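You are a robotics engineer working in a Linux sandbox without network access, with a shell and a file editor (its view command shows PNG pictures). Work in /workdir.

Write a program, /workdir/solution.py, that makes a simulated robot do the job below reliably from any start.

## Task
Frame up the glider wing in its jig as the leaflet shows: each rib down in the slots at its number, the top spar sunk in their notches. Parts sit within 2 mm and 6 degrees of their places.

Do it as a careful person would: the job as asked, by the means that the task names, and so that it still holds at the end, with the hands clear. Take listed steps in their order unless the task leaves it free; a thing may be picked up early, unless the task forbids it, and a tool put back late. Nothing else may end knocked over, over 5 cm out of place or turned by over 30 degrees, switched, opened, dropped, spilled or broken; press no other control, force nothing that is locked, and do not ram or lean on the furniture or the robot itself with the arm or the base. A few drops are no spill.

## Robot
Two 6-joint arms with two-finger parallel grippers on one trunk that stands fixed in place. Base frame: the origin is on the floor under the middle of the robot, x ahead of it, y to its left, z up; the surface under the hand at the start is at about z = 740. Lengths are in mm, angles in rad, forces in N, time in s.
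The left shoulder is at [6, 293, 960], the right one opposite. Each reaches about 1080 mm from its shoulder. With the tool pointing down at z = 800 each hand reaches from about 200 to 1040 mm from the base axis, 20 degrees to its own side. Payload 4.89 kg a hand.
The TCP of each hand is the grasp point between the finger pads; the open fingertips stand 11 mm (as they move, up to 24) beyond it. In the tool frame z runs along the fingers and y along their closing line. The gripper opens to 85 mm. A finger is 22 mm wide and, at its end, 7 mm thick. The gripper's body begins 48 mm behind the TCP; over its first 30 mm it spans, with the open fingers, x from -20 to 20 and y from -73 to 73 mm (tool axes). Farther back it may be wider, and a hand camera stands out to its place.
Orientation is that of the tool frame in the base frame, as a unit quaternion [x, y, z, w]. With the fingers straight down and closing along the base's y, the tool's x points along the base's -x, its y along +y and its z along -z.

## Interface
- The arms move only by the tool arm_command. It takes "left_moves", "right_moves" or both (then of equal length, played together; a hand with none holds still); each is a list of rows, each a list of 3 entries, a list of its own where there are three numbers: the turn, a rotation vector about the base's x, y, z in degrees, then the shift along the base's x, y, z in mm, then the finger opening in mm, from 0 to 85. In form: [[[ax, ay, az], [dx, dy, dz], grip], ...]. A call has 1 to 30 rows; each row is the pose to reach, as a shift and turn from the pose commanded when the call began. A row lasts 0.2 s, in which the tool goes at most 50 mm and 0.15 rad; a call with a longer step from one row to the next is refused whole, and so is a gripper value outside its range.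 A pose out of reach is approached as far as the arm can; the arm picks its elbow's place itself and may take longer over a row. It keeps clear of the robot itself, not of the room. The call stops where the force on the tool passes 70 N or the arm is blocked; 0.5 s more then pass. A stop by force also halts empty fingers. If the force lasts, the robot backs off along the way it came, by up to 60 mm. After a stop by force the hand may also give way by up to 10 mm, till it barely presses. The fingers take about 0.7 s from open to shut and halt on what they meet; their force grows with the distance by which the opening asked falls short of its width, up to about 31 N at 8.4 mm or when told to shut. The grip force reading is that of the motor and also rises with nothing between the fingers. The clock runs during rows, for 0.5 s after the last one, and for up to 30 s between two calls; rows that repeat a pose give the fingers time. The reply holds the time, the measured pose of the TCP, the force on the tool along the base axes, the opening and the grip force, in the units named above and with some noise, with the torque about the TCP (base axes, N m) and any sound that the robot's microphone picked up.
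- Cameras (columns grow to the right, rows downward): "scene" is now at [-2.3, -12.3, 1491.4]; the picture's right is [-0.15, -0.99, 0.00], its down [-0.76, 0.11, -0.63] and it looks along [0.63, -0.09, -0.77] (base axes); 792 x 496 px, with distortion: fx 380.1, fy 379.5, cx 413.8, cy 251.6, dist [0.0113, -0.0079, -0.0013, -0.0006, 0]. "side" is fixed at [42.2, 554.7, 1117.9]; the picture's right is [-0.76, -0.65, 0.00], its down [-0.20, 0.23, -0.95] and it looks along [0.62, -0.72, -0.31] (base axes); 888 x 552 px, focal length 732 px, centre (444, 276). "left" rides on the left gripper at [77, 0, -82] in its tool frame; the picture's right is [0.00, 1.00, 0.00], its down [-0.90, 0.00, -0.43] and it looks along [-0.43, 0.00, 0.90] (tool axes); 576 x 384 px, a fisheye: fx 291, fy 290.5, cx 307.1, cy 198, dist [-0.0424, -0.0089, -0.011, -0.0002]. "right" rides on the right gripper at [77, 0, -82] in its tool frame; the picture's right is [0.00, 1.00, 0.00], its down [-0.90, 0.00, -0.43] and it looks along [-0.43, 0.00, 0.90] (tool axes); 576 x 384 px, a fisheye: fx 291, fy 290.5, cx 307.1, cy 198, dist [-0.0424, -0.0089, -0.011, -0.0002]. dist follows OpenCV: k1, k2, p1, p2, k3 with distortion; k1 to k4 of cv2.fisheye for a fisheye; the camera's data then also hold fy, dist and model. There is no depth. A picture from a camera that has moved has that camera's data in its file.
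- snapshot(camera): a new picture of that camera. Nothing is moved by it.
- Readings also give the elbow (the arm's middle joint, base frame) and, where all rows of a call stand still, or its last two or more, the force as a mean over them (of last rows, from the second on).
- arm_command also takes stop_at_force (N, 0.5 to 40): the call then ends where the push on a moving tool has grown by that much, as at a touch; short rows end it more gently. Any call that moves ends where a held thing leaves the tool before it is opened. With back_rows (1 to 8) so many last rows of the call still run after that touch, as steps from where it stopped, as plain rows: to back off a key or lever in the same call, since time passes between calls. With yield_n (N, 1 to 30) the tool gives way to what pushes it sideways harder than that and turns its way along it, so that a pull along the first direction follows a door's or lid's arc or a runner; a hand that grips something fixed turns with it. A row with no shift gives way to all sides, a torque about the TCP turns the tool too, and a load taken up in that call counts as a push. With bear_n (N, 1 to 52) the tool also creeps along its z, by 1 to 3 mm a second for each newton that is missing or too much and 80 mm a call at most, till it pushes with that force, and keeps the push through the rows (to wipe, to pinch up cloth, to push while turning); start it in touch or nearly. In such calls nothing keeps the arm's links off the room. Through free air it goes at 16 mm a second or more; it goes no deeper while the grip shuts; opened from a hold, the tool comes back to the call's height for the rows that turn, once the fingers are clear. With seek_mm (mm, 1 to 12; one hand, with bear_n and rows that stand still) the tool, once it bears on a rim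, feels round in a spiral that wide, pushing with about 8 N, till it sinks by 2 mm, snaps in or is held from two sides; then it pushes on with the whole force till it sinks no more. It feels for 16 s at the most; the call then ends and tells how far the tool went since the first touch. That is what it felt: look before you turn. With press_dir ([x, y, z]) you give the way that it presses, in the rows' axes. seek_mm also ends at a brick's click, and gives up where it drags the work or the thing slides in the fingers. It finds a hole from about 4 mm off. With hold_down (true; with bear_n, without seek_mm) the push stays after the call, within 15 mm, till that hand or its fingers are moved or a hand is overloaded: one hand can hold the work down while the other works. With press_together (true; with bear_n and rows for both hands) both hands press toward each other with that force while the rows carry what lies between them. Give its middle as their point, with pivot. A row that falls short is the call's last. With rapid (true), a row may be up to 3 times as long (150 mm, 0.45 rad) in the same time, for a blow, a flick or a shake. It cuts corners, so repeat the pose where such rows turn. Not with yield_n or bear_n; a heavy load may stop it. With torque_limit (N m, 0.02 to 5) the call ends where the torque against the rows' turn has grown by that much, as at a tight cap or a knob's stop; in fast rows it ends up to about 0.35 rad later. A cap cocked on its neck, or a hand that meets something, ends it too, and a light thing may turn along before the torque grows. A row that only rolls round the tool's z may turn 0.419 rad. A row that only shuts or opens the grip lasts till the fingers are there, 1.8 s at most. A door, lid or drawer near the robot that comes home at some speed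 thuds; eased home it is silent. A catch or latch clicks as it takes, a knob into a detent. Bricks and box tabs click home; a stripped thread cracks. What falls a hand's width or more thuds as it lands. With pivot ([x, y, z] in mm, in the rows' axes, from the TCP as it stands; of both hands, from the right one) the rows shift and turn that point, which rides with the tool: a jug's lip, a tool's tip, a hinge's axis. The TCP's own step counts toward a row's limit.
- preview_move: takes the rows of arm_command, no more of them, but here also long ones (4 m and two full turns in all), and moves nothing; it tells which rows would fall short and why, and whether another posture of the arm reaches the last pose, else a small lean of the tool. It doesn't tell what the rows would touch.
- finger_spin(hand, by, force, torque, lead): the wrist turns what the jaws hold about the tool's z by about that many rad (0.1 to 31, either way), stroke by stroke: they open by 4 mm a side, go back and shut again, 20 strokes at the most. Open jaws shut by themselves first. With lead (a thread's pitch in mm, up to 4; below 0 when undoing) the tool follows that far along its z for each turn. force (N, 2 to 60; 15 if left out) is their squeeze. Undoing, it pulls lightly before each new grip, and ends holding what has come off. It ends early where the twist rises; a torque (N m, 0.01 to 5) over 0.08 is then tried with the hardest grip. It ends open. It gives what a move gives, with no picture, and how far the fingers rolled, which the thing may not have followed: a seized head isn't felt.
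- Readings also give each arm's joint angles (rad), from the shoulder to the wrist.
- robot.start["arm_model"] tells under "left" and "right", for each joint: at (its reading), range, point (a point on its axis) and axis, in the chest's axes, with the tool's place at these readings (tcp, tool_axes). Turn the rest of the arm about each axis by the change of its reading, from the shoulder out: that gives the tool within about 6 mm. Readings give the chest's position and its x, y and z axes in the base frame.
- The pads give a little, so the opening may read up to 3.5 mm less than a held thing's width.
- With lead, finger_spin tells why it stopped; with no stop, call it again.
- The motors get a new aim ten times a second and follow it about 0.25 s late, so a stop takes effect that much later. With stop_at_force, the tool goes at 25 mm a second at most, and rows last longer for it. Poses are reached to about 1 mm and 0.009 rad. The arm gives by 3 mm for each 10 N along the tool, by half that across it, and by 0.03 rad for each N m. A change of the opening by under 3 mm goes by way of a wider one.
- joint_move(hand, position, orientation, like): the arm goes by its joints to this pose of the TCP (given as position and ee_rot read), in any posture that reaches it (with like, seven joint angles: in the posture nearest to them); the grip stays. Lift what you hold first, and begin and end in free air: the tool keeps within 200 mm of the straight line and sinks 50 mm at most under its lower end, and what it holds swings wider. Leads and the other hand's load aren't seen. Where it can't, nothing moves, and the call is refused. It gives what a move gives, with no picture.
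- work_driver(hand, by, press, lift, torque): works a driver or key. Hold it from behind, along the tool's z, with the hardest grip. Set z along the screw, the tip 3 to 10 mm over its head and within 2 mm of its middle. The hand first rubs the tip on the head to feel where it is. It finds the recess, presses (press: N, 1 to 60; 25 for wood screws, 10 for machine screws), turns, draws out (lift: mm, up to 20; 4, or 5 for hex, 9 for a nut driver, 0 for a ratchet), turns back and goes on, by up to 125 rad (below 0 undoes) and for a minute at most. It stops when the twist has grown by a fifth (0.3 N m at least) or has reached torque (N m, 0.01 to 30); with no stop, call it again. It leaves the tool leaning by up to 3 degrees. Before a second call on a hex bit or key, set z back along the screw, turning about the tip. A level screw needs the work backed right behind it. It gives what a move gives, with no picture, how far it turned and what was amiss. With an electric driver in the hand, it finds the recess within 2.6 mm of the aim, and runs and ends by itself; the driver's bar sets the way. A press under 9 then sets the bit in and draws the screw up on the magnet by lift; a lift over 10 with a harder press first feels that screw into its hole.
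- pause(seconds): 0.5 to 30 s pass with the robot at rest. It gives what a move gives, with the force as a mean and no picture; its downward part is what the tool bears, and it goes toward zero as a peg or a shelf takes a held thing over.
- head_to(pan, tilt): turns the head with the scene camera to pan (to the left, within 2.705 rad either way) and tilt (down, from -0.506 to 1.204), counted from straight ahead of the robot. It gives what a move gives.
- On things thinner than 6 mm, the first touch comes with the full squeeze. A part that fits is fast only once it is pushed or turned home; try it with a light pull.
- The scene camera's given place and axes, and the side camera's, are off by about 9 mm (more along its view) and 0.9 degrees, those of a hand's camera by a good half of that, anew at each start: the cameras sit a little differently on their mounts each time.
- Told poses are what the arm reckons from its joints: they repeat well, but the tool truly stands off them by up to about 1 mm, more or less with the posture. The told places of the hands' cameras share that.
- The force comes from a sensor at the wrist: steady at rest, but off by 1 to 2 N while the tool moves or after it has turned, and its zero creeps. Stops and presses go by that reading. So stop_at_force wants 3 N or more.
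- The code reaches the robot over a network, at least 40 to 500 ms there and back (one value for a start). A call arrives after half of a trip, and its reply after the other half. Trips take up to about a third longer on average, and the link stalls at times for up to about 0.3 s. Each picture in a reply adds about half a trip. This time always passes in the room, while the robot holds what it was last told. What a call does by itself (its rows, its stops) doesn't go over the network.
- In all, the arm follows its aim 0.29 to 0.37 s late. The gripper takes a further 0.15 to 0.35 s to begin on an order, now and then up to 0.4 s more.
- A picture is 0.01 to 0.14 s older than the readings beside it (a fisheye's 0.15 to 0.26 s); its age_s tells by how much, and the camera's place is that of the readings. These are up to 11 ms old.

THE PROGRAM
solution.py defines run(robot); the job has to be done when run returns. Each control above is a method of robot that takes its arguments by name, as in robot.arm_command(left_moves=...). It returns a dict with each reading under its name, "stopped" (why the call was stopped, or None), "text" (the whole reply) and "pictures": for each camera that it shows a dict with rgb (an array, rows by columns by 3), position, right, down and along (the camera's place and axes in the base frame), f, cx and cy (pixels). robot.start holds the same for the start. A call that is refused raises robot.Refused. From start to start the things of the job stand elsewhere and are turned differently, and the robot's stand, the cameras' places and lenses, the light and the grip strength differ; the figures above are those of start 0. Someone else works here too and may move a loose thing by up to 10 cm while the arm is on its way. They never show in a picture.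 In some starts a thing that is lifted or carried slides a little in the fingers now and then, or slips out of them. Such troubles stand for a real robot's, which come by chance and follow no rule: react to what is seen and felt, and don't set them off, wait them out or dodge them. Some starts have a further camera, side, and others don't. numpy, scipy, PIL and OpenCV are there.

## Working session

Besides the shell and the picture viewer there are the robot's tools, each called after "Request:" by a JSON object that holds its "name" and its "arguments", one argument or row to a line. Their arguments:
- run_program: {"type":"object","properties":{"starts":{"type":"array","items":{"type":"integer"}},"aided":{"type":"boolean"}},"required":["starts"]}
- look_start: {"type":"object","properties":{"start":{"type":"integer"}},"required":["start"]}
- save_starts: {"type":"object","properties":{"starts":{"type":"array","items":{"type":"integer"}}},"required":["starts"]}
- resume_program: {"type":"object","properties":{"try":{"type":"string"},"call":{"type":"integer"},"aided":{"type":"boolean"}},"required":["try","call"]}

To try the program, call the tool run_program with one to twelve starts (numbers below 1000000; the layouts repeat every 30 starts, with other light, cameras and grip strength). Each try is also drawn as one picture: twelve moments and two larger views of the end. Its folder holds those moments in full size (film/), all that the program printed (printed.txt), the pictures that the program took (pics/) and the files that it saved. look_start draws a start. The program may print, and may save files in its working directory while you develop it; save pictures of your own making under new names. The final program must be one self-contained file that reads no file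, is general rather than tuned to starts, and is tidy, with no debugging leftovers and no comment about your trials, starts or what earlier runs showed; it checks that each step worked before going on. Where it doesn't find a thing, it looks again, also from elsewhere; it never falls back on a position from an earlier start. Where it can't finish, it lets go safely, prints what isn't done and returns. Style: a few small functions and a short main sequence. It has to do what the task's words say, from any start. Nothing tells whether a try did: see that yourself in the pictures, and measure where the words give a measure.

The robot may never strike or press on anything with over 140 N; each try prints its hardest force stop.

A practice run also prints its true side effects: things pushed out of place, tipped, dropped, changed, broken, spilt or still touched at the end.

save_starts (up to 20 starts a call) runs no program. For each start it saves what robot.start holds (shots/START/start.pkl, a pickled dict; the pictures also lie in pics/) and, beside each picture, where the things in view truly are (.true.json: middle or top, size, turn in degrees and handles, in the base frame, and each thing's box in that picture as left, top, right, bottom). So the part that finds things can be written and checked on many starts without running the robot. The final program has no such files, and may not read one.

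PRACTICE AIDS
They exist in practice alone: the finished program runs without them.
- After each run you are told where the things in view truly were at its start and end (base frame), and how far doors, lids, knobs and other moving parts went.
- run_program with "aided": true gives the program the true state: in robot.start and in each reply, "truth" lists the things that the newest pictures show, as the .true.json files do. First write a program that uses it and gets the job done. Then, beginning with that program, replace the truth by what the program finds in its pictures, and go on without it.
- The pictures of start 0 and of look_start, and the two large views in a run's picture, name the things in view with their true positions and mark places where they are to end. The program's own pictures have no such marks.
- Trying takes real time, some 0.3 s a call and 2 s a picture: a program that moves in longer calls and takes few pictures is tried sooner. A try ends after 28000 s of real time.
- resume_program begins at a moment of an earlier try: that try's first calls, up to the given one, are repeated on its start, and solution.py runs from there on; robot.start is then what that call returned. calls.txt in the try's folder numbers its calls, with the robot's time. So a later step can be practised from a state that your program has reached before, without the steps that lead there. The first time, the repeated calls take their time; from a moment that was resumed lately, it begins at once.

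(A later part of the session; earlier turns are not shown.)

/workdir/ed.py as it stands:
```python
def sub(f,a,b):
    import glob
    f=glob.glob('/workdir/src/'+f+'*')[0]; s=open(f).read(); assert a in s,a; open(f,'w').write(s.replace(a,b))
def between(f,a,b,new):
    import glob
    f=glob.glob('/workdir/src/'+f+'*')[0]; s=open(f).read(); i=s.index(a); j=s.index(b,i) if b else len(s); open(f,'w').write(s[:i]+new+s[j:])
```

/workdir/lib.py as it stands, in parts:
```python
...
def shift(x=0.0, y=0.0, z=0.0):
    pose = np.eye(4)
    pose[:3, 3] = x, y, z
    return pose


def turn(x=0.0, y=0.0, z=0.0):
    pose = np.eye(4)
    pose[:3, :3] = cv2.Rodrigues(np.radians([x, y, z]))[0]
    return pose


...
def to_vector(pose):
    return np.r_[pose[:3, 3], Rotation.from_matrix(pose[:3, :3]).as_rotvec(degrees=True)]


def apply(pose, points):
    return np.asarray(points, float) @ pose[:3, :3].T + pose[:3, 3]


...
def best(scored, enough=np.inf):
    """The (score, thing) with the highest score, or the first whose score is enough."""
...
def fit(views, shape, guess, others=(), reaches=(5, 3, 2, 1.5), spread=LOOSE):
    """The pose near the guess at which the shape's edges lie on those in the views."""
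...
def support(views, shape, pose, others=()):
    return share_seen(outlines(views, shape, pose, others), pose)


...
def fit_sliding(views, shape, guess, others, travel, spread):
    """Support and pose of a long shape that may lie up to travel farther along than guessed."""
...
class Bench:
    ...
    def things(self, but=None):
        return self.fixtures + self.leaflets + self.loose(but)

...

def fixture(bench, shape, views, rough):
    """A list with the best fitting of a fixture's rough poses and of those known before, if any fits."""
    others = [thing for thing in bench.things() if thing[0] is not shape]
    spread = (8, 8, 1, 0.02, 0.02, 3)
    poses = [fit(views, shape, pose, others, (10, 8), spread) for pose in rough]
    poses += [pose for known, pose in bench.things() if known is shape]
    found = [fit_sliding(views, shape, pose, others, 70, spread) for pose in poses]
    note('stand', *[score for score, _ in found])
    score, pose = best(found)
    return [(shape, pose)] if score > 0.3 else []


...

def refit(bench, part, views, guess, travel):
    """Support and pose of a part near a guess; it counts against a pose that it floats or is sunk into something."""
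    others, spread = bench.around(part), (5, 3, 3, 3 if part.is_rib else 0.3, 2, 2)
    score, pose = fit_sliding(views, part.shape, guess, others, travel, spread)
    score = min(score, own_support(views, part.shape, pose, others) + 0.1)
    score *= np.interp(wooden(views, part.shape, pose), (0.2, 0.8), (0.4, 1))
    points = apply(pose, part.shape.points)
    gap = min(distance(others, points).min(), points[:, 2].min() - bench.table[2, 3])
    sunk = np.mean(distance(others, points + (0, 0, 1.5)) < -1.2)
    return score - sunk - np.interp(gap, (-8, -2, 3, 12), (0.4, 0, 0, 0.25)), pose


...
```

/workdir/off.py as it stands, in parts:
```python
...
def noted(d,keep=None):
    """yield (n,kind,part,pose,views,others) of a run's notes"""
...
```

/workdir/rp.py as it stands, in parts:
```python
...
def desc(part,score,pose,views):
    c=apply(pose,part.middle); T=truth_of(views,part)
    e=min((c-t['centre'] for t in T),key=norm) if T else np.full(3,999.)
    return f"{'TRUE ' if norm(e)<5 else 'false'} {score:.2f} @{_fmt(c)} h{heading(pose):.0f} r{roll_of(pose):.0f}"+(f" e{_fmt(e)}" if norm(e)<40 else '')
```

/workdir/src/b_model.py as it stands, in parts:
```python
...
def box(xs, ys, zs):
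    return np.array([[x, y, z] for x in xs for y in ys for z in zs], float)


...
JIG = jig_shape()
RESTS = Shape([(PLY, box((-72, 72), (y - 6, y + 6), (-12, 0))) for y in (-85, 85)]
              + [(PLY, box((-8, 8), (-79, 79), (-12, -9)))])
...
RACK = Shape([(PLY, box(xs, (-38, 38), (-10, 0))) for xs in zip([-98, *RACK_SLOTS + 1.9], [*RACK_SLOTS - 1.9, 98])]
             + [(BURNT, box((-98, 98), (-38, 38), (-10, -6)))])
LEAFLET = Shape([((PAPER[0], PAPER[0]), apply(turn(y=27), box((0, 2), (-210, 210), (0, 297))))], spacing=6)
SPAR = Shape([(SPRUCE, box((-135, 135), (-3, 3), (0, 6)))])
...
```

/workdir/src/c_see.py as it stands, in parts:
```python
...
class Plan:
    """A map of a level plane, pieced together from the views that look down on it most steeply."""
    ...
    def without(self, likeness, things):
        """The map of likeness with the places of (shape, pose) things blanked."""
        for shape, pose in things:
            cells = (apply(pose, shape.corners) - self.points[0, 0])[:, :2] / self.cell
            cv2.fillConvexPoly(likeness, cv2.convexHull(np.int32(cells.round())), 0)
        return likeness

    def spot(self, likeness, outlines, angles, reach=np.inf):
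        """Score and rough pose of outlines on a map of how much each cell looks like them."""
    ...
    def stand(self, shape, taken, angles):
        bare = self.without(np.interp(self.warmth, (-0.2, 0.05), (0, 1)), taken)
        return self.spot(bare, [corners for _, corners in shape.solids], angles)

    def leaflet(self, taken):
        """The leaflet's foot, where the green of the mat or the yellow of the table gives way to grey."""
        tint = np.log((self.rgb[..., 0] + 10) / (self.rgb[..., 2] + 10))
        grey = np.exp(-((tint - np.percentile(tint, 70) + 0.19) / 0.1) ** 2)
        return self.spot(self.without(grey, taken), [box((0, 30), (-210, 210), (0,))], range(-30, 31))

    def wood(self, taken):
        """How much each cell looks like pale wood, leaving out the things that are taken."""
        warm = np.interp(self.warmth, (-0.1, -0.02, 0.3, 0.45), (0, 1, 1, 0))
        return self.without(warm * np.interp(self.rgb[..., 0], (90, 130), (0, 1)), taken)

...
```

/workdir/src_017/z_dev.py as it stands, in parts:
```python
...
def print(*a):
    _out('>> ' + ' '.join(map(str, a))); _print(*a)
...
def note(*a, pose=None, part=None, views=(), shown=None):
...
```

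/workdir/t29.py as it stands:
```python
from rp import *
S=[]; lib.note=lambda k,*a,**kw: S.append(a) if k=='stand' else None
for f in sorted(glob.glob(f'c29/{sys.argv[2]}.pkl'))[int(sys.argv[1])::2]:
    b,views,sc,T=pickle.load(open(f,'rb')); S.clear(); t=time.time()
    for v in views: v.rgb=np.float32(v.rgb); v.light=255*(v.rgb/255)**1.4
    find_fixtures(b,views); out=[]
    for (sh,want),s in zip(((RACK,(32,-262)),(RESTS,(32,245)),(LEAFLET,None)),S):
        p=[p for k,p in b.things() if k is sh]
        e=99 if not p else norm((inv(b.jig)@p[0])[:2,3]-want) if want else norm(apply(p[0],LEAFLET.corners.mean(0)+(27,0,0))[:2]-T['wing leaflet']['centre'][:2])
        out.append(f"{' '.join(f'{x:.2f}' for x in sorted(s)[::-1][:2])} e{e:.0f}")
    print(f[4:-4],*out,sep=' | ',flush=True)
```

View /workdir/pics/a.png

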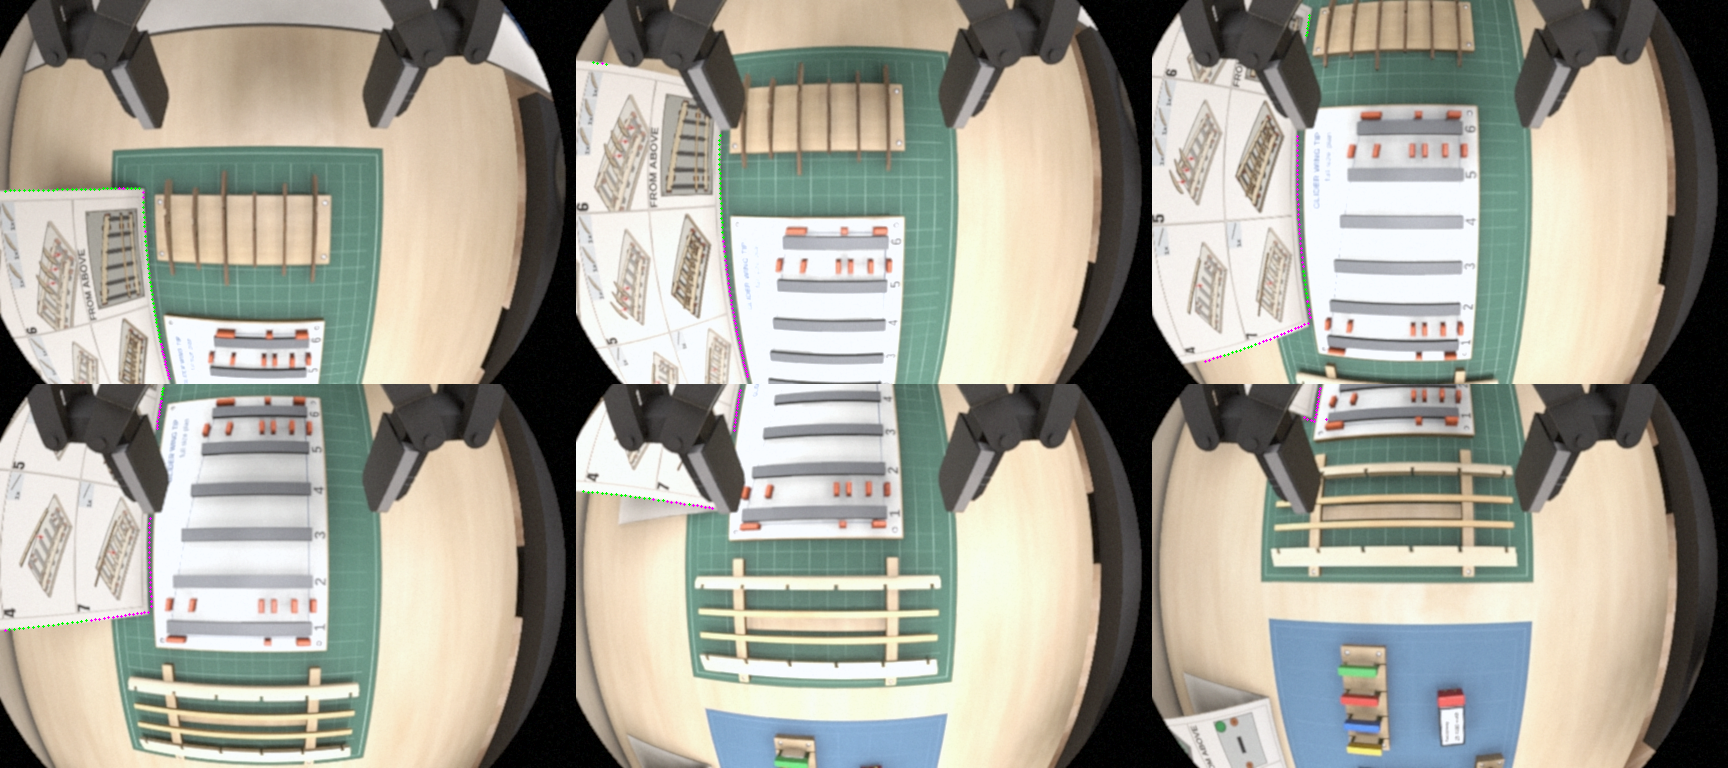

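```bash
cd /workdir && export OMP_NUM_THREADS=1; python3 - <<'E'
from ed import *
sub('c_see','''        return self.spot(bare, [corners for _, corners in shape.solids], angles)''','''        return self.spot(bare, [corners for _, corners in shape.solids if corners[:, 2].max() > -8], angles)[1]''')
sub('c_see','(0,))], range(-30, 31))','(0,))], range(-30, 31))[1]')
between('e_bench','def fixture','def refit','''def fixture(bench, shape, views, rough, spread, needed):
    """A list with the best fitting of a fixture's rough poses and of the one known before, if it fits well enough."""
    others = [thing for thing in bench.things() if thing[0] is not shape]
    poses = [fit(views, shape, pose, others, (10, 8, 5, 3, 2), spread) for pose in rough]
    poses += [pose for known, pose in bench.things() if known is shape]
    note('stand', *[support(views, shape, pose, others) for pose in poses])
    score, pose = best((support(views, shape, pose, others), pose) for pose in poses)
    return [(shape, pose)] if score > needed else []


def find_fixtures(bench, views):
    """Find the rack of ribs, the rests under the strips and the leaflet behind them."""
    plan, fixtures = Plan(views, apply(bench.table, (0, 0, 11)), 330, 480, 2), [(JIG, bench.jig)]
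    for shape in (RACK, RESTS):
        rough = [plan.stand(shape, fixtures, range(first, first + 45, 3)) for first in range(-21, 150, 45)]
        fixtures += fixture(bench, shape, views, rough, (8, 8, 1, 0.02, 0.02, 3), 0.3)
    bench.fixtures = fixtures
    rough = [Plan(views, apply(bench.table, (x, 0, 0)), 110, 500, 3).leaflet(fixtures) for x in (190, 310)]
    bench.leaflets = fixture(bench, LEAFLET, views, rough, (5, 5, 2, 0.02, 1, 1), 0.2)
    note('fixtures', *[to_vector(inv(bench.jig) @ p) for _, p in bench.things()[1:4]])


''')
E
sed -i 's/    print(f\[4:-4\],\*out,/    print(f[4:-4],*out,*[to_vector(inv(b.table)@p)[[2,4]].round(1) for _,p in b.leaflets],/' t29.py
python3 -c "import off"; time (python3 t29.py 0 '*' > o0 & python3 t29.py 1 '*' > o1; wait); cat o0 o1 | sort > o2;  awk '$3<0.7 || $7<0.55 || $11<0.5 || substr($5,2)+0>2 || substr($9,2)+0>2 || substr($13,2)+0>6' o2; wc -l o2; awk '{print $11,$12}' o2 | sort -k2 | awk '$1-$2>0.1' | tail -3; head -8 o2
```

```text
013_61_48 | 0.79 0.79 e0 | 0.54 0.13 e0 | 0.60 0.25 e5 | [3.5 1.7]
013_62_36 | 0.79 0.79 e0 | 0.64 0.13 e0 | 0.46 0.46 e4 | [4.5 1.6]
013_72_36 | 0.78 0.78 e0 | 0.68 0.20 e1 | 0.48 0.48 e5 | [3.7 1.5]
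013_74_88 | 0.68 0.20 e1 | 0.81 0.14 e0 | 0.48 0.48 e2 | [ 4.9 -0.4]
013_86_312 | 0.88 0.88 e1 | 0.87 0.09 e0 | 0.24 0.22 e37 | [1.  0.1]
014_66_82 | 0.64 0.19 e1 | 0.67 0.21 e0 | 0.54 0.31 e1 | [4.7 0. ]
017_21_36 | 0.78 0.78 e1 | 0.69 0.11 e0 | 0.47 0.19 e2 | [3.6 1.2]
017_21_57 | 0.79 0.79 e0 | 0.51 0.11 e8 | 0.50 0.19 e2 | [3.9 1.4]
017_86_36 | 0.71 0.67 e0 | 0.70 0.13 e1 | 0.34 0.24 e536 | [-2.   0.1]
018_99_36 | 0.78 0.78 e1 | 0.66 0.12 e1 | 0.26 0.18 e37 | [ 3.2 -1.1]
018_99_57 | 0.77 0.77 e1 | 0.62 0.15 e1 | 0.33 0.15 e593 | [-0.3 -0.1]
018_99_82 | 0.79 0.79 e1 | 0.61 0.14 e2 | 0.48 0.48 e126 | [3.6 0.9]
84 o2
0.51 0.39
0.51 0.41
0.61 0.44
013_60_36 | 0.78 0.78 e1 | 0.63 0.17 e0 | 0.51 0.41 e3 | [4.  1.6]
013_61_36 | 0.79 0.78 e1 | 0.58 0.14 e0 | 0.62 0.16 e5 | [2.8 1.5]
013_61_48 | 0.79 0.79 e0 | 0.54 0.13 e0 | 0.60 0.25 e5 | [3.5 1.7]
013_61_60 | 0.72 0.23 e1 | 0.59 0.14 e0 | 0.61 0.44 e2 | [3.6 0.1]
013_62_36 | 0.79 0.79 e0 | 0.64 0.13 e0 | 0.46 0.46 e4 | [4.5 1.6]
013_65_36 | 0.79 0.79 e0 | 0.68 0.15 e0 | 0.50 0.18 e4 | [4.3 1.9]
013_65_48 | 0.78 0.78 e0 | 0.69 0.15 e0 | 0.52 0.23 e4 | [4.5 2.1]
013_65_60 | 0.70 0.20 e0 | 0.70 0.15 e1 | 0.52 0.25 e2 | [4.5 0.5]
real	1m48.151s
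user	3m32.113s
sys	0m1.473s
```

```bash
cd /workdir && export OMP_NUM_THREADS=1; python3 - <<'E'
from ed import *
sub('e_bench','''    rough = [Plan(views, apply(bench.table, (x, 0, 0)), 110, 500, 3).leaflet(fixtures) for x in (190, 310)]
''','''    plan = Plan(views, apply(bench.table, (250, 0, 4)), 200, 450, 3)
    rough = [plan.leaflet(fixtures, tint) for tint in (0, 0.05, 0.1, 0.15)]
''')
between('c_see','    def leaflet','    def wood','''    def leaflet(self, taken, tint):
        """The leaflet's foot, where the green of the mat or the yellow of the table gives way to the tint of its paper."""
        paper = np.exp(-((np.log((self.rgb[..., 0] + 10) / (self.rgb[..., 2] + 10)) - tint) / 0.1) ** 2)
        return self.spot(self.without(paper, taken), [box((0, 30), (-210, 210), (0,))], range(-30, 31), 260)[1]

''')
sub('b_model','turn(y=27)','turn(y=28)')
sub('e_bench','(5, 5, 2, 0.02, 1, 1), 0.2)','(5, 5, 1, 0.02, 1, 1), 0.2)')
E
python3 -c "import off"; time (python3 t29.py 0 '*' > o0 & python3 t29.py 1 '*' > o1; wait); cat o0 o1 | sort > o2;  awk '$11<0.47 || $12<0.4 || substr($13,2)+0>8' o2; python3 - <<'E'
from rp import *
for d,n,t in(('018_93',141,0),('018_94',144,0),('018_93',199,0)):
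  for n_,kind,part,pose,views,others in noted('runs/'+d.replace('_','_start'),lambda k:k==n):
    print(d,n,'up',round(support(views,part.shape,pose,others),2))
    flip=pose@shift(*part.middle)@turn(z=180)@turn(x=165)@shift(*-part.middle)
    for dz in(-4,0,4):
      for dx in (-3,3):
        s,p=fit_sliding(views,part.shape,shift(z=dz)@flip@shift(dx),others,10,(5,3,3,3,2,2)); print('   ',round(s,2),to_vector(inv(flip)@p).round(1),desc(part,s,p,views))
E
```

```text
014_89_302 | 0.86 0.86 e1 | 0.86 0.11 e0 | 0.58 0.53 e30 | [3.1 1.2]
017_77_54 | 0.77 0.77 e0 | 0.78 0.12 e0 | 0.60 0.55 e10 | [-0.1  5.9]
018_94_113 | 0.78 0.78 e0 | 0.70 0.15 e0 | 0.53 0.53 e209 | [ 4.5 -0.8]
018_99_82 | 0.79 0.79 e1 | 0.61 0.14 e2 | 0.49 0.49 e127 | [4.5 0.8]
018_93 141 up 0.65
    0.89 [-2.7  0.2  2.7 28.4 -0.1  0. ] TRUE  0.89 @[640.9 142.5 761.3] h-21 r-166 e[-1.1 0.5 2.3]
    0.89 [-2.7  0.2  2.7 28.4 -0.1  0. ] TRUE  0.89 @[640.9 142.5 761.3] h-21 r-166 e[-1.1 0.5 2.3]
    0.89 [-2.7  0.2  2.7 28.4 -0.1  0. ] TRUE  0.89 @[640.9 142.5 761.3] h-21 r-166 e[-1.1 0.5 2.3]
    0.89 [-2.7  0.2  2.7 28.4 -0.1  0. ] TRUE  0.89 @[640.9 142.5 761.3] h-21 r-166 e[-1.1 0.5 2.3]
    0.89 [-2.7  0.2  2.7 28.4 -0.1  0. ] TRUE  0.89 @[640.9 142.5 761.3] h-21 r-166 e[-1.1 0.5 2.3]
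    0.89 [-2.7  0.2  2.7 28.4 -0.1  0. ] TRUE  0.89 @[640.9 142.5 761.3] h-21 r-166 e[-1.1 0.5 2.3]
018_94 144 up 0.51
    0.69 [-1.8  0.2  2.6 28.8  0.1 -0. ] TRUE  0.69 @[632.9 -28.1 762.0] h-78 r-166 e[-0.1 -1.1 1.0]
    0.69 [-1.8  0.2  2.6 28.8  0.1 -0. ] TRUE  0.69 @[632.9 -28.1 762.0] h-78 r-166 e[-0.1 -1.1 1.0]
    0.69 [-1.8  0.2  2.6 28.8  0.1 -0. ] TRUE  0.69 @[632.9 -28.1 762.0] h-78 r-166 e[-0.1 -1.1 1.0]
    0.69 [-1.8  0.2  2.6 28.8  0.1 -0. ] TRUE  0.69 @[632.9 -28.1 762.0] h-78 r-166 e[-0.1 -1.1 1.0]
    0.69 [-1.8  0.2  2.6 28.3  0.1 -0. ] TRUE  0.69 @[632.8 -28.1 762.0] h-78 r-166 e[-0.2 -1.1 1.0]
    0.69 [-1.8  0.2  2.6 28.2  0.1 -0. ] TRUE  0.69 @[632.8 -28.1 762.0] h-78 r-167 e[-0.2 -1.1 1.0]
018_93 199 up 0.63
    0.85 [-3.1  0.2  2.5 27.2 -0.   0. ] TRUE  0.85 @[668.7 -92.6 765.3] h80 r-168 e[-0.3 0.4 1.3]
    0.85 [-3.1  0.2  2.5 27.2 -0.   0. ] TRUE  0.85 @[668.7 -92.6 765.3] h80 r-168 e[-0.3 0.4 1.3]
    0.84 [-3.1  0.2  2.5 27.2 -0.   0. ] TRUE  0.84 @[668.7 -92.6 765.3] h80 r-168 e[-0.3 0.4 1.3]
    0.84 [-3.1  0.2  2.5 27.2 -0.   0. ] TRUE  0.84 @[668.7 -92.6 765.3] h80 r-168 e[-0.3 0.4 1.3]
    0.84 [-3.1  0.2  2.5 27.2 -0.   0. ] TRUE  0.84 @[668.7 -92.6 765.3] h80 r-168 e[-0.3 0.4 1.3]
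    0.84 [-3.1  0.2  2.5 26.8 -0.   0. ] TRUE  0.84 @[668.8 -92.6 765.3] h80 r-169 e[-0.2 0.4 1.3]
real	2m18.610s
user	4m32.960s
sys	0m1.536s
```

```bash
cd /workdir && ls && wc -l src/*.py && cat build.sh ed.py exp_drop.py
```

```text
Cs6.pkl
EL.npy
EL2.npy
ba.py
base.py
build.sh
c26
c28
c29
cal7.pkl
cal8.pkl
cases
cs.py
e1.py
e2.py
e3.py
e4.py
ed.py
edge.py
exp.py
exp_drop.py
exp_ho.py
exp_survey.py
fitjig.py
fitparts.py
geo.py
lay.py
lib.py
mdl.py
mk26.py
mk28.py
mk29.py
mkcases.py
mont.py
mv.py
nn.sh
o0
o1
o2
off.py
pics
q.py
r.py
r26.sh
rp.py
runs
sh.py
sheet.py
shots
solution.py
src
src_012
src_014
src_017
st.py
start0
summ.py
summ.txt
t1.py
t10.py
t11.py
t12.py
t13.py
t14.py
t15.py
t16.py
t17.py
t18.py
t19.py
t2.py
t20.py
t21.py
t22.py
t23.py
t24.py
t25.py
t26.py
t27.py
t28.py
t29.py
t3.py
t4.py
t5.py
t6.py
t7.py
t8.py
t9.py
u29.py
v26.py
v29.py
w26.py
z.py
   85 src/a_geom.py
  183 src/b_model.py
  159 src/c_see.py
  198 src/c_zfit.py
   16 src/c_zz.py
  105 src/d_arm.py
  295 src/e_bench.py
  363 src/f_work.py
   47 src/z_dev.py
 1451 total
cat src/[a-y]_*.py $1 src/z_dev.py > solution.py; python3 -c "import solution"
def sub(f,a,b):
    import glob
    f=glob.glob('/workdir/src/'+f+'*')[0]; s=open(f).read(); assert a in s,a; open(f,'w').write(s.replace(a,b))
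def between(f,a,b,new):
    import glob
    f=glob.glob('/workdir/src/'+f+'*')[0]; s=open(f).read(); i=s.index(a); j=s.index(b,i) if b else len(s); open(f,'w').write(s[:i]+new+s[j:])


import random
_DONE = set()
_watch, _install, _travel = watch, install, Bench.travel
def _drop(bench):
    h = bench.right; part = h.load; _DONE.add(part.name); h.load = None; h.grip(h.width + 5); h.load = part; note('DROP', part.name, h.pose[:3, 3]); h.grip(0)
def watch(bench, part):
    if part.name in HOVER and part.name not in _DONE: _drop(bench)
    _watch(bench, part)
def _trav(bench, arm, goal):
    if arm is bench.right and arm.load and arm.load.name in MID and arm.load.name not in _DONE:
        p = path(arm.pose, goal); p = p[random.randrange(len(p))].copy(); p[2, 3] = 840
        _travel(bench, arm, p); _drop(bench)
    _travel(bench, arm, goal)
Bench.travel = _trav
_n = [f'rib {k}' for k in range(1, 7)]; random.seed(); random.shuffle(_n)
HOVER, MID = _n[:1], _n[1:3] + [random.choice(['leading edge', 'trailing edge', 'top spar', 'bottom spar'])]
```

```bash
cd /workdir && cat src/e_bench.py
```

```text
# ---------------------------------------------------------------- the bench

class Bench:
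    """The two arms and what is known of the things on the table."""

    def __init__(self, robot):
        self.robot = robot
        readings = dict(robot.start)
        self.left, self.right = self.arms = [Arm(robot, side, readings) for side in ("left", "right")]
        self.parts = wing_parts()
        self.jig = shift(z=TABLE_Z + BED_HEIGHT)
        self.fixtures, self.leaflets = [], []
        self.first_views = []

    @property
    def table(self):
        return self.jig @ shift(z=-BED_HEIGHT)

    @property
    def racks(self):
        return [pose for shape, pose in self.fixtures if shape is RACK]

    def loose(self, but=None):
        lying_about = [part for part in self.parts if part not in (but, self.left.load, self.right.load)]
        return [(part.shape, part.pose) for part in lying_about if part.pose is not None]

    def things(self, but=None):
        return self.fixtures + self.leaflets + self.loose(but)

    def around(self, part):
        """The things around a part, among them a hand that holds it."""
        return self.things(part) + [arm.solid for arm in self.arms if arm.load is part]

    def clear(self, arm, tool, margin=14):
        return not self.fixtures or distance(self.things(), arm.bulk(tool)).min() > margin

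    def travel(self, arm, goal):
        """Go up, across and down to the goal, high enough for the hand and its load to clear everything."""
        if norm(offset(arm.pose, goal)) < 3 and abs(arm.width - arm.opening) < 3:
            return
        for height in range(100, 400, 30):
            start, end = (shift(z=max(0, self.table[2, 3] + height - p[2, 3])) @ p for p in (arm.pose, goal))
            if all(self.clear(arm, pose) for pose in path(start, end)):
                break
        if not arm.follow(path(arm.pose, start) + path(start, end) + path(end, goal, 30)):
            self.check_loads()
            raise Trouble(f"the {arm.side} arm was stopped on its way")

    def check_loads(self):
        for arm in self.arms:
            if arm.load:
                arm.grip(0)

    def make_way(self, arm, tool):
        """Park the other arm unless it is well clear on its own side."""
        other = self.left if arm is self.right else self.right
        if np.sign(other.base[1]) * (other.pose - tool)[1, 3] < 250 or other is self.right:
            self.park(other)

    def look_from(self, arm, tool):
        self.make_way(arm, tool)
        arm.opening = 85
        while not self.clear(arm, tool):
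            tool = shift(x=-10, z=15) @ tool
        self.travel(arm, tool)
        return arm.look()

    def park(self, arm):
        side = np.sign(arm.base[1])
        self.travel(arm, shift(*arm.base + (300, 0, 60)) @ turn(z=-30 * side) @ turn(y=-25) @ DOWN)


# ---------------------------------------------------------------- finding things

def glimpse_jig(robot):
    """The jig's rough pose, from the head camera."""
    for pan in (None, 0.0, -0.5, 0.5):
        if pan is not None:
            robot.head_to(pan=pan, tilt=0.9)
        view = View(robot.snapshot(camera="scene")["pictures"]["scene"])
        score, pose = Plan([view], (650, 0, TABLE_Z + BED_HEIGHT), 450, 750, 3).jig()
        if score > 0.1:
            yield pose


def recognise_jig(view, rough):
    """The camera's pose in the frame of the jig, which is only roughly known."""
    pose = Plan([view], rough[:3, 3], 220, 220, 1.5).jig(heading(rough) + np.arange(-6, 7, 2), 90)[1]
    return camera_in_jig(view, pose, reaches=(8, 6, 4, 3, 2, 1.5), spread=(5, 5, 5, 1, 1, 2))


def calibrate(bench, arm, rough):
    """Look at the jig from several sides to learn how the arm's camera sits and what it takes for white.

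    Tell where the arm finds the jig.
    """
    sightings = []
    for yaw, roll, height in ((0, 0, 190), (90, 0, 120), (0, 30, 120), (0, -30, 120), (-90, 0, 120), (-45, 20, 150)):
        view = bench.look_from(arm, shift(*rough[:3, 3] + (0, 0, height)) @ turn(z=yaw) @ turn(x=roll) @ DOWN)
        in_jig = recognise_jig(view, rough)
        if in_jig is not None:
            rough = levelled(view.told @ inv(in_jig))
            paper = np.percentile(Plan([view], apply(rough, (30, 0, -8)), 80, 140, 4).rgb, 65, axis=(0, 1))
            sightings.append((view.told, in_jig, paper))
        if len(sightings) == 5:
            break
    if len(sightings) < 4:
        return None
    told, seen, papers = zip(*sightings)
    white = np.median(papers, axis=0)
    arm.gains *= max(white.mean(), 180) / white
    arm.mount_error, jig = hand_eye(told, seen)
    note('jig', arm.side, len(told), to_vector(jig), to_vector(arm.mount_error), 100 * arm.gains)
    return jig


def find_jig(bench):
    """Find the jig, and make both arms agree on where it stands."""
    bench.park(bench.left)
    for rough in glimpse_jig(bench.robot):
        by_right = calibrate(bench, bench.right, rough)
        if by_right is not None:
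            bench.jig = levelled(by_right)
            by_left = calibrate(bench, bench.left, bench.jig)
            if by_left is not None:
                bench.right.frame, bench.left.frame = bench.jig @ inv(by_right), bench.jig @ inv(by_left)
                bench.fixtures = [(JIG, bench.jig)]
                return
    raise Trouble("the jig is not to be seen")


def sweep(bench, x=0, height=320):
    """Pictures of the whole work area from above."""
    bench.park(bench.left)
    spots = [apply(bench.table, (x, y, height)) for y in np.linspace(-310, 310, 6)]
    return [bench.look_from(bench.right, camera_at(shift(*spot) @ turn(z=-90), 25)) for spot in spots]


def fixture(bench, shape, views, rough, spread, needed):
    """A list with the best fitting of a fixture's rough poses and of the one known before, if it fits well enough."""
    others = [thing for thing in bench.things() if thing[0] is not shape]
    poses = [fit(views, shape, pose, others, (10, 8, 5, 3, 2), spread) for pose in rough]
    poses += [pose for known, pose in bench.things() if known is shape]
    note('stand', *[support(views, shape, pose, others) for pose in poses])
    score, pose = best((support(views, shape, pose, others), pose) for pose in poses)
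    return [(shape, pose)] if score > needed else []


def find_fixtures(bench, views):
    """Find the rack of ribs, the rests under the strips and the leaflet behind them."""
    plan, fixtures = Plan(views, apply(bench.table, (0, 0, 11)), 330, 480, 2), [(JIG, bench.jig)]
    for shape in (RACK, RESTS):
        rough = [plan.stand(shape, fixtures, range(first, first + 45, 3)) for first in range(-21, 150, 45)]
        fixtures += fixture(bench, shape, views, rough, (8, 8, 1, 0.02, 0.02, 3), 0.3)
    bench.fixtures = fixtures
    plan = Plan(views, apply(bench.table, (250, 0, 4)), 200, 450, 3)
    rough = [plan.leaflet(fixtures, tint) for tint in (0, 0.05, 0.1, 0.15)]
    bench.leaflets = fixture(bench, LEAFLET, views, rough, (5, 5, 1, 0.02, 1, 1), 0.2)
    note('fixtures', *[to_vector(inv(bench.jig) @ p) for _, p in bench.things()[1:4]])


def refit(bench, part, views, guess, travel):
    """Support and pose of a part near a guess; it counts against a pose that it floats or is sunk into something."""
    others, spread = bench.around(part), (5, 3, 3, 3 if part.is_rib else 0.3, 2, 2)
    score, pose = fit_sliding(views, part.shape, guess, others, travel, spread)
    score = min(score, own_support(views, part.shape, pose, others) + 0.1)
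    score *= np.interp(wooden(views, part.shape, pose), (0.2, 0.8), (0.4, 1))
    points = apply(pose, part.shape.points)
    gap = min(distance(others, points).min(), points[:, 2].min() - bench.table[2, 3])
    sunk = np.mean(distance(others, points + (0, 0, 1.5)) < -1.2)
    return score - sunk - np.interp(gap, (-8, -2, 3, 12), (0.4, 0, 0, 0.25)), pose


def identify(bench, part, views, frame):
    """Support and pose of the part in the best of the ways in which it can lie along a frame; upright is likeliest."""
    found = []
    for roll, end in product(part.rolls, (0,) if part.shape is SPAR else (0, 180)):
        score, pose = refit(bench, part, views, frame @ turn(z=end) @ part.rolled(roll), part.length / 5 + 10)
        found.append((score - 0.03 * bool(roll), pose))
    return best(found)


def polish(bench, part, views, score, pose):
    """Tip and nudge the part's pose for as long as that makes it fit clearly better."""
    nudges = [part.twist(angle) for angle in (-24, -12, 12, 24)] + [shift(0, *yz) for yz in product((-3, 3), (-3, 3))]
    while True:
        rival, place = best(refit(bench, part, views, pose @ nudge, 4) for nudge in nudges)
        if rival < score + 0.05:
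            return score, pose @ part.twist(-90 * round(roll_of(pose) / 90) if part.shape is SPAR else 0)
        score, pose = rival, place


def in_rack(bench, part, views):
    """Support and pose of a rib in each slot of the rack."""
    others = bench.things(part)
    for rack, slot in product(bench.racks, RACK_SLOTS):
        ways = [rack @ shift(slot, 0, -6) @ turn(z=end) @ part.rolled(0) for end in (90, -90)]
        poses = [fit(views, part.shape, guess, others, (5, 3, 1.5), (2, 1, 0.5, 0.5, 0.2, 0.3)) for guess in ways]
        yield best((support(views, part.shape, pose, others), pose) for pose in poses)


def on_table(bench, part, views, earlier=()):
    """Support and pose of the part on each bar of wood that the views show, or each that is new since earlier ones."""
    plan = Plan(views, apply(bench.table, (0, 0, 16)), 360, 480, 1.5)
    likeness = plan.changes(earlier, bench.loose(part)) if earlier else plan.wood(bench.loose(part))
    for bar in plan.bars(plan.without(likeness, bench.leaflets), part.length, 15 if part.is_rib else part.width, 7):
        frame = lying(bar, part.length, plan, bench.things(part), bench.table[2, 3])
        nearest = sorted(views, key=lambda view: norm(view.eye - frame[:3, 3]))[:3]
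        yield identify(bench, part, nearest, frame)


def survey(bench):
    """Find where everything lies."""
    views = bench.first_views = sweep(bench)
    find_fixtures(bench, views)
    leading, bottom, trailing, *ribs, top = bench.parts
    for part in (bottom, top, trailing, leading):
        score, pose = best(on_table(bench, part, views), 0.65)
        part.pose = pose if score > 0.35 else None
        note(part.name, score, pose=pose, part=part)
    for rack in bench.racks:
        views = close_looks(bench, rack @ turn(z=90))
        matches = [list(in_rack(bench, part, views)) for part in ribs]
        scores = np.array([[score for score, _ in row] for row in matches])
        note('rack', '\n' + str(scores.round(2)))
        for rib, slot in zip(*linear_sum_assignment(scores, maximize=True)):
            ribs[rib].pose = matches[rib][slot][1] if scores[rib, slot] > 0.4 else None
            note(ribs[rib].name, scores[rib, slot], pose=matches[rib][slot][1], part=ribs[rib])


def close_looks(bench, frame):
    """Two pictures of what lies along the frame's x, one from either side."""
    yaw = (heading(frame) + 70) % 180 - 70
    frame = shift(*frame[:3, 3]) @ turn(z=yaw)
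    return [bench.look_from(bench.right, camera_at(frame @ turn(x=roll) @ shift(-60, 0, 215), 12)) for roll in (-24, 24)]


def mistaken(bench, part, views, score, pose):
    """Whether what looks like this rib is another one, which fits better or is known to lie there."""
    for other in bench.parts:
        if part.is_rib and other.is_rib and other is not part:
            rival, place = refit(bench, other, views, pose, 14)
            known = other.pose is not None and misfit(other, place).max() < 3
            if rival > score + (-0.1 if known else 0.08):
                return True
    return False


def confirm(bench, part, guess):
    """Look closely where the part is thought to lie; tell its support and pose."""
    frame = guess @ inv(part.rolled(roll_of(guess)))
    views = close_looks(bench, frame)
    found = [refit(bench, part, views, guess, 30), identify(bench, part, views, frame)]
    score, pose = polish(bench, part, views, *best(found))
    note('confirm', part.name, score, pose=pose, part=part, views=views)
    return 0 if mistaken(bench, part, views, score, pose) else score, pose


def shortlist(part, found):
    """The best few of the poses found, one for each place."""
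    places = []
    for score, pose in sorted(found, key=lambda match: -match[0]):
        note('guess', score, pose=pose, part=part)
        if score > 0.25 and all(norm(apply(pose, part.middle) - apply(other, part.middle)) > 15 for other in places):
            places.append(pose)
    return places[:3]


def guesses(bench, part):
    """Rounds of places to look for a part: where it was, then wherever fresh pictures of the table suggest."""
    yield [] if part.pose is None else [part.pose]
    for x, height in ((0, 320), (-90, 280), (40, 300)):
        views = sweep(bench, x, height)
        find_fixtures(bench, views)
        for other in bench.parts[bench.parts.index(part) + 1:]:
            if other.pose is not None and fit_sliding(views, other.shape, other.pose, bench.things(other), 0, TIGHT)[0] < 0.3:
                other.pose = None
        racked = [best(in_rack(bench, part, views))] if part.is_rib and bench.racks else []
        if x == 0:
            yield shortlist(part, [*on_table(bench, part, views, bench.first_views), *racked])
        yield shortlist(part, [*on_table(bench, part, views), *racked])


def locate(bench, part):
    """Find the part; the longer the search has taken, the less clearly it needs to show."""
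    found = 0, None
    for needed, places in zip((0.55, 0.52, 0.47, 0.42, 0.36), guesses(bench, part)):
        found = best([found, best((confirm(bench, part, place) for place in places), 0.6)])
        if found[0] > needed:
            part.pose = found[1]
            return
    part.pose = None
    raise Trouble("it is not to be seen")
```

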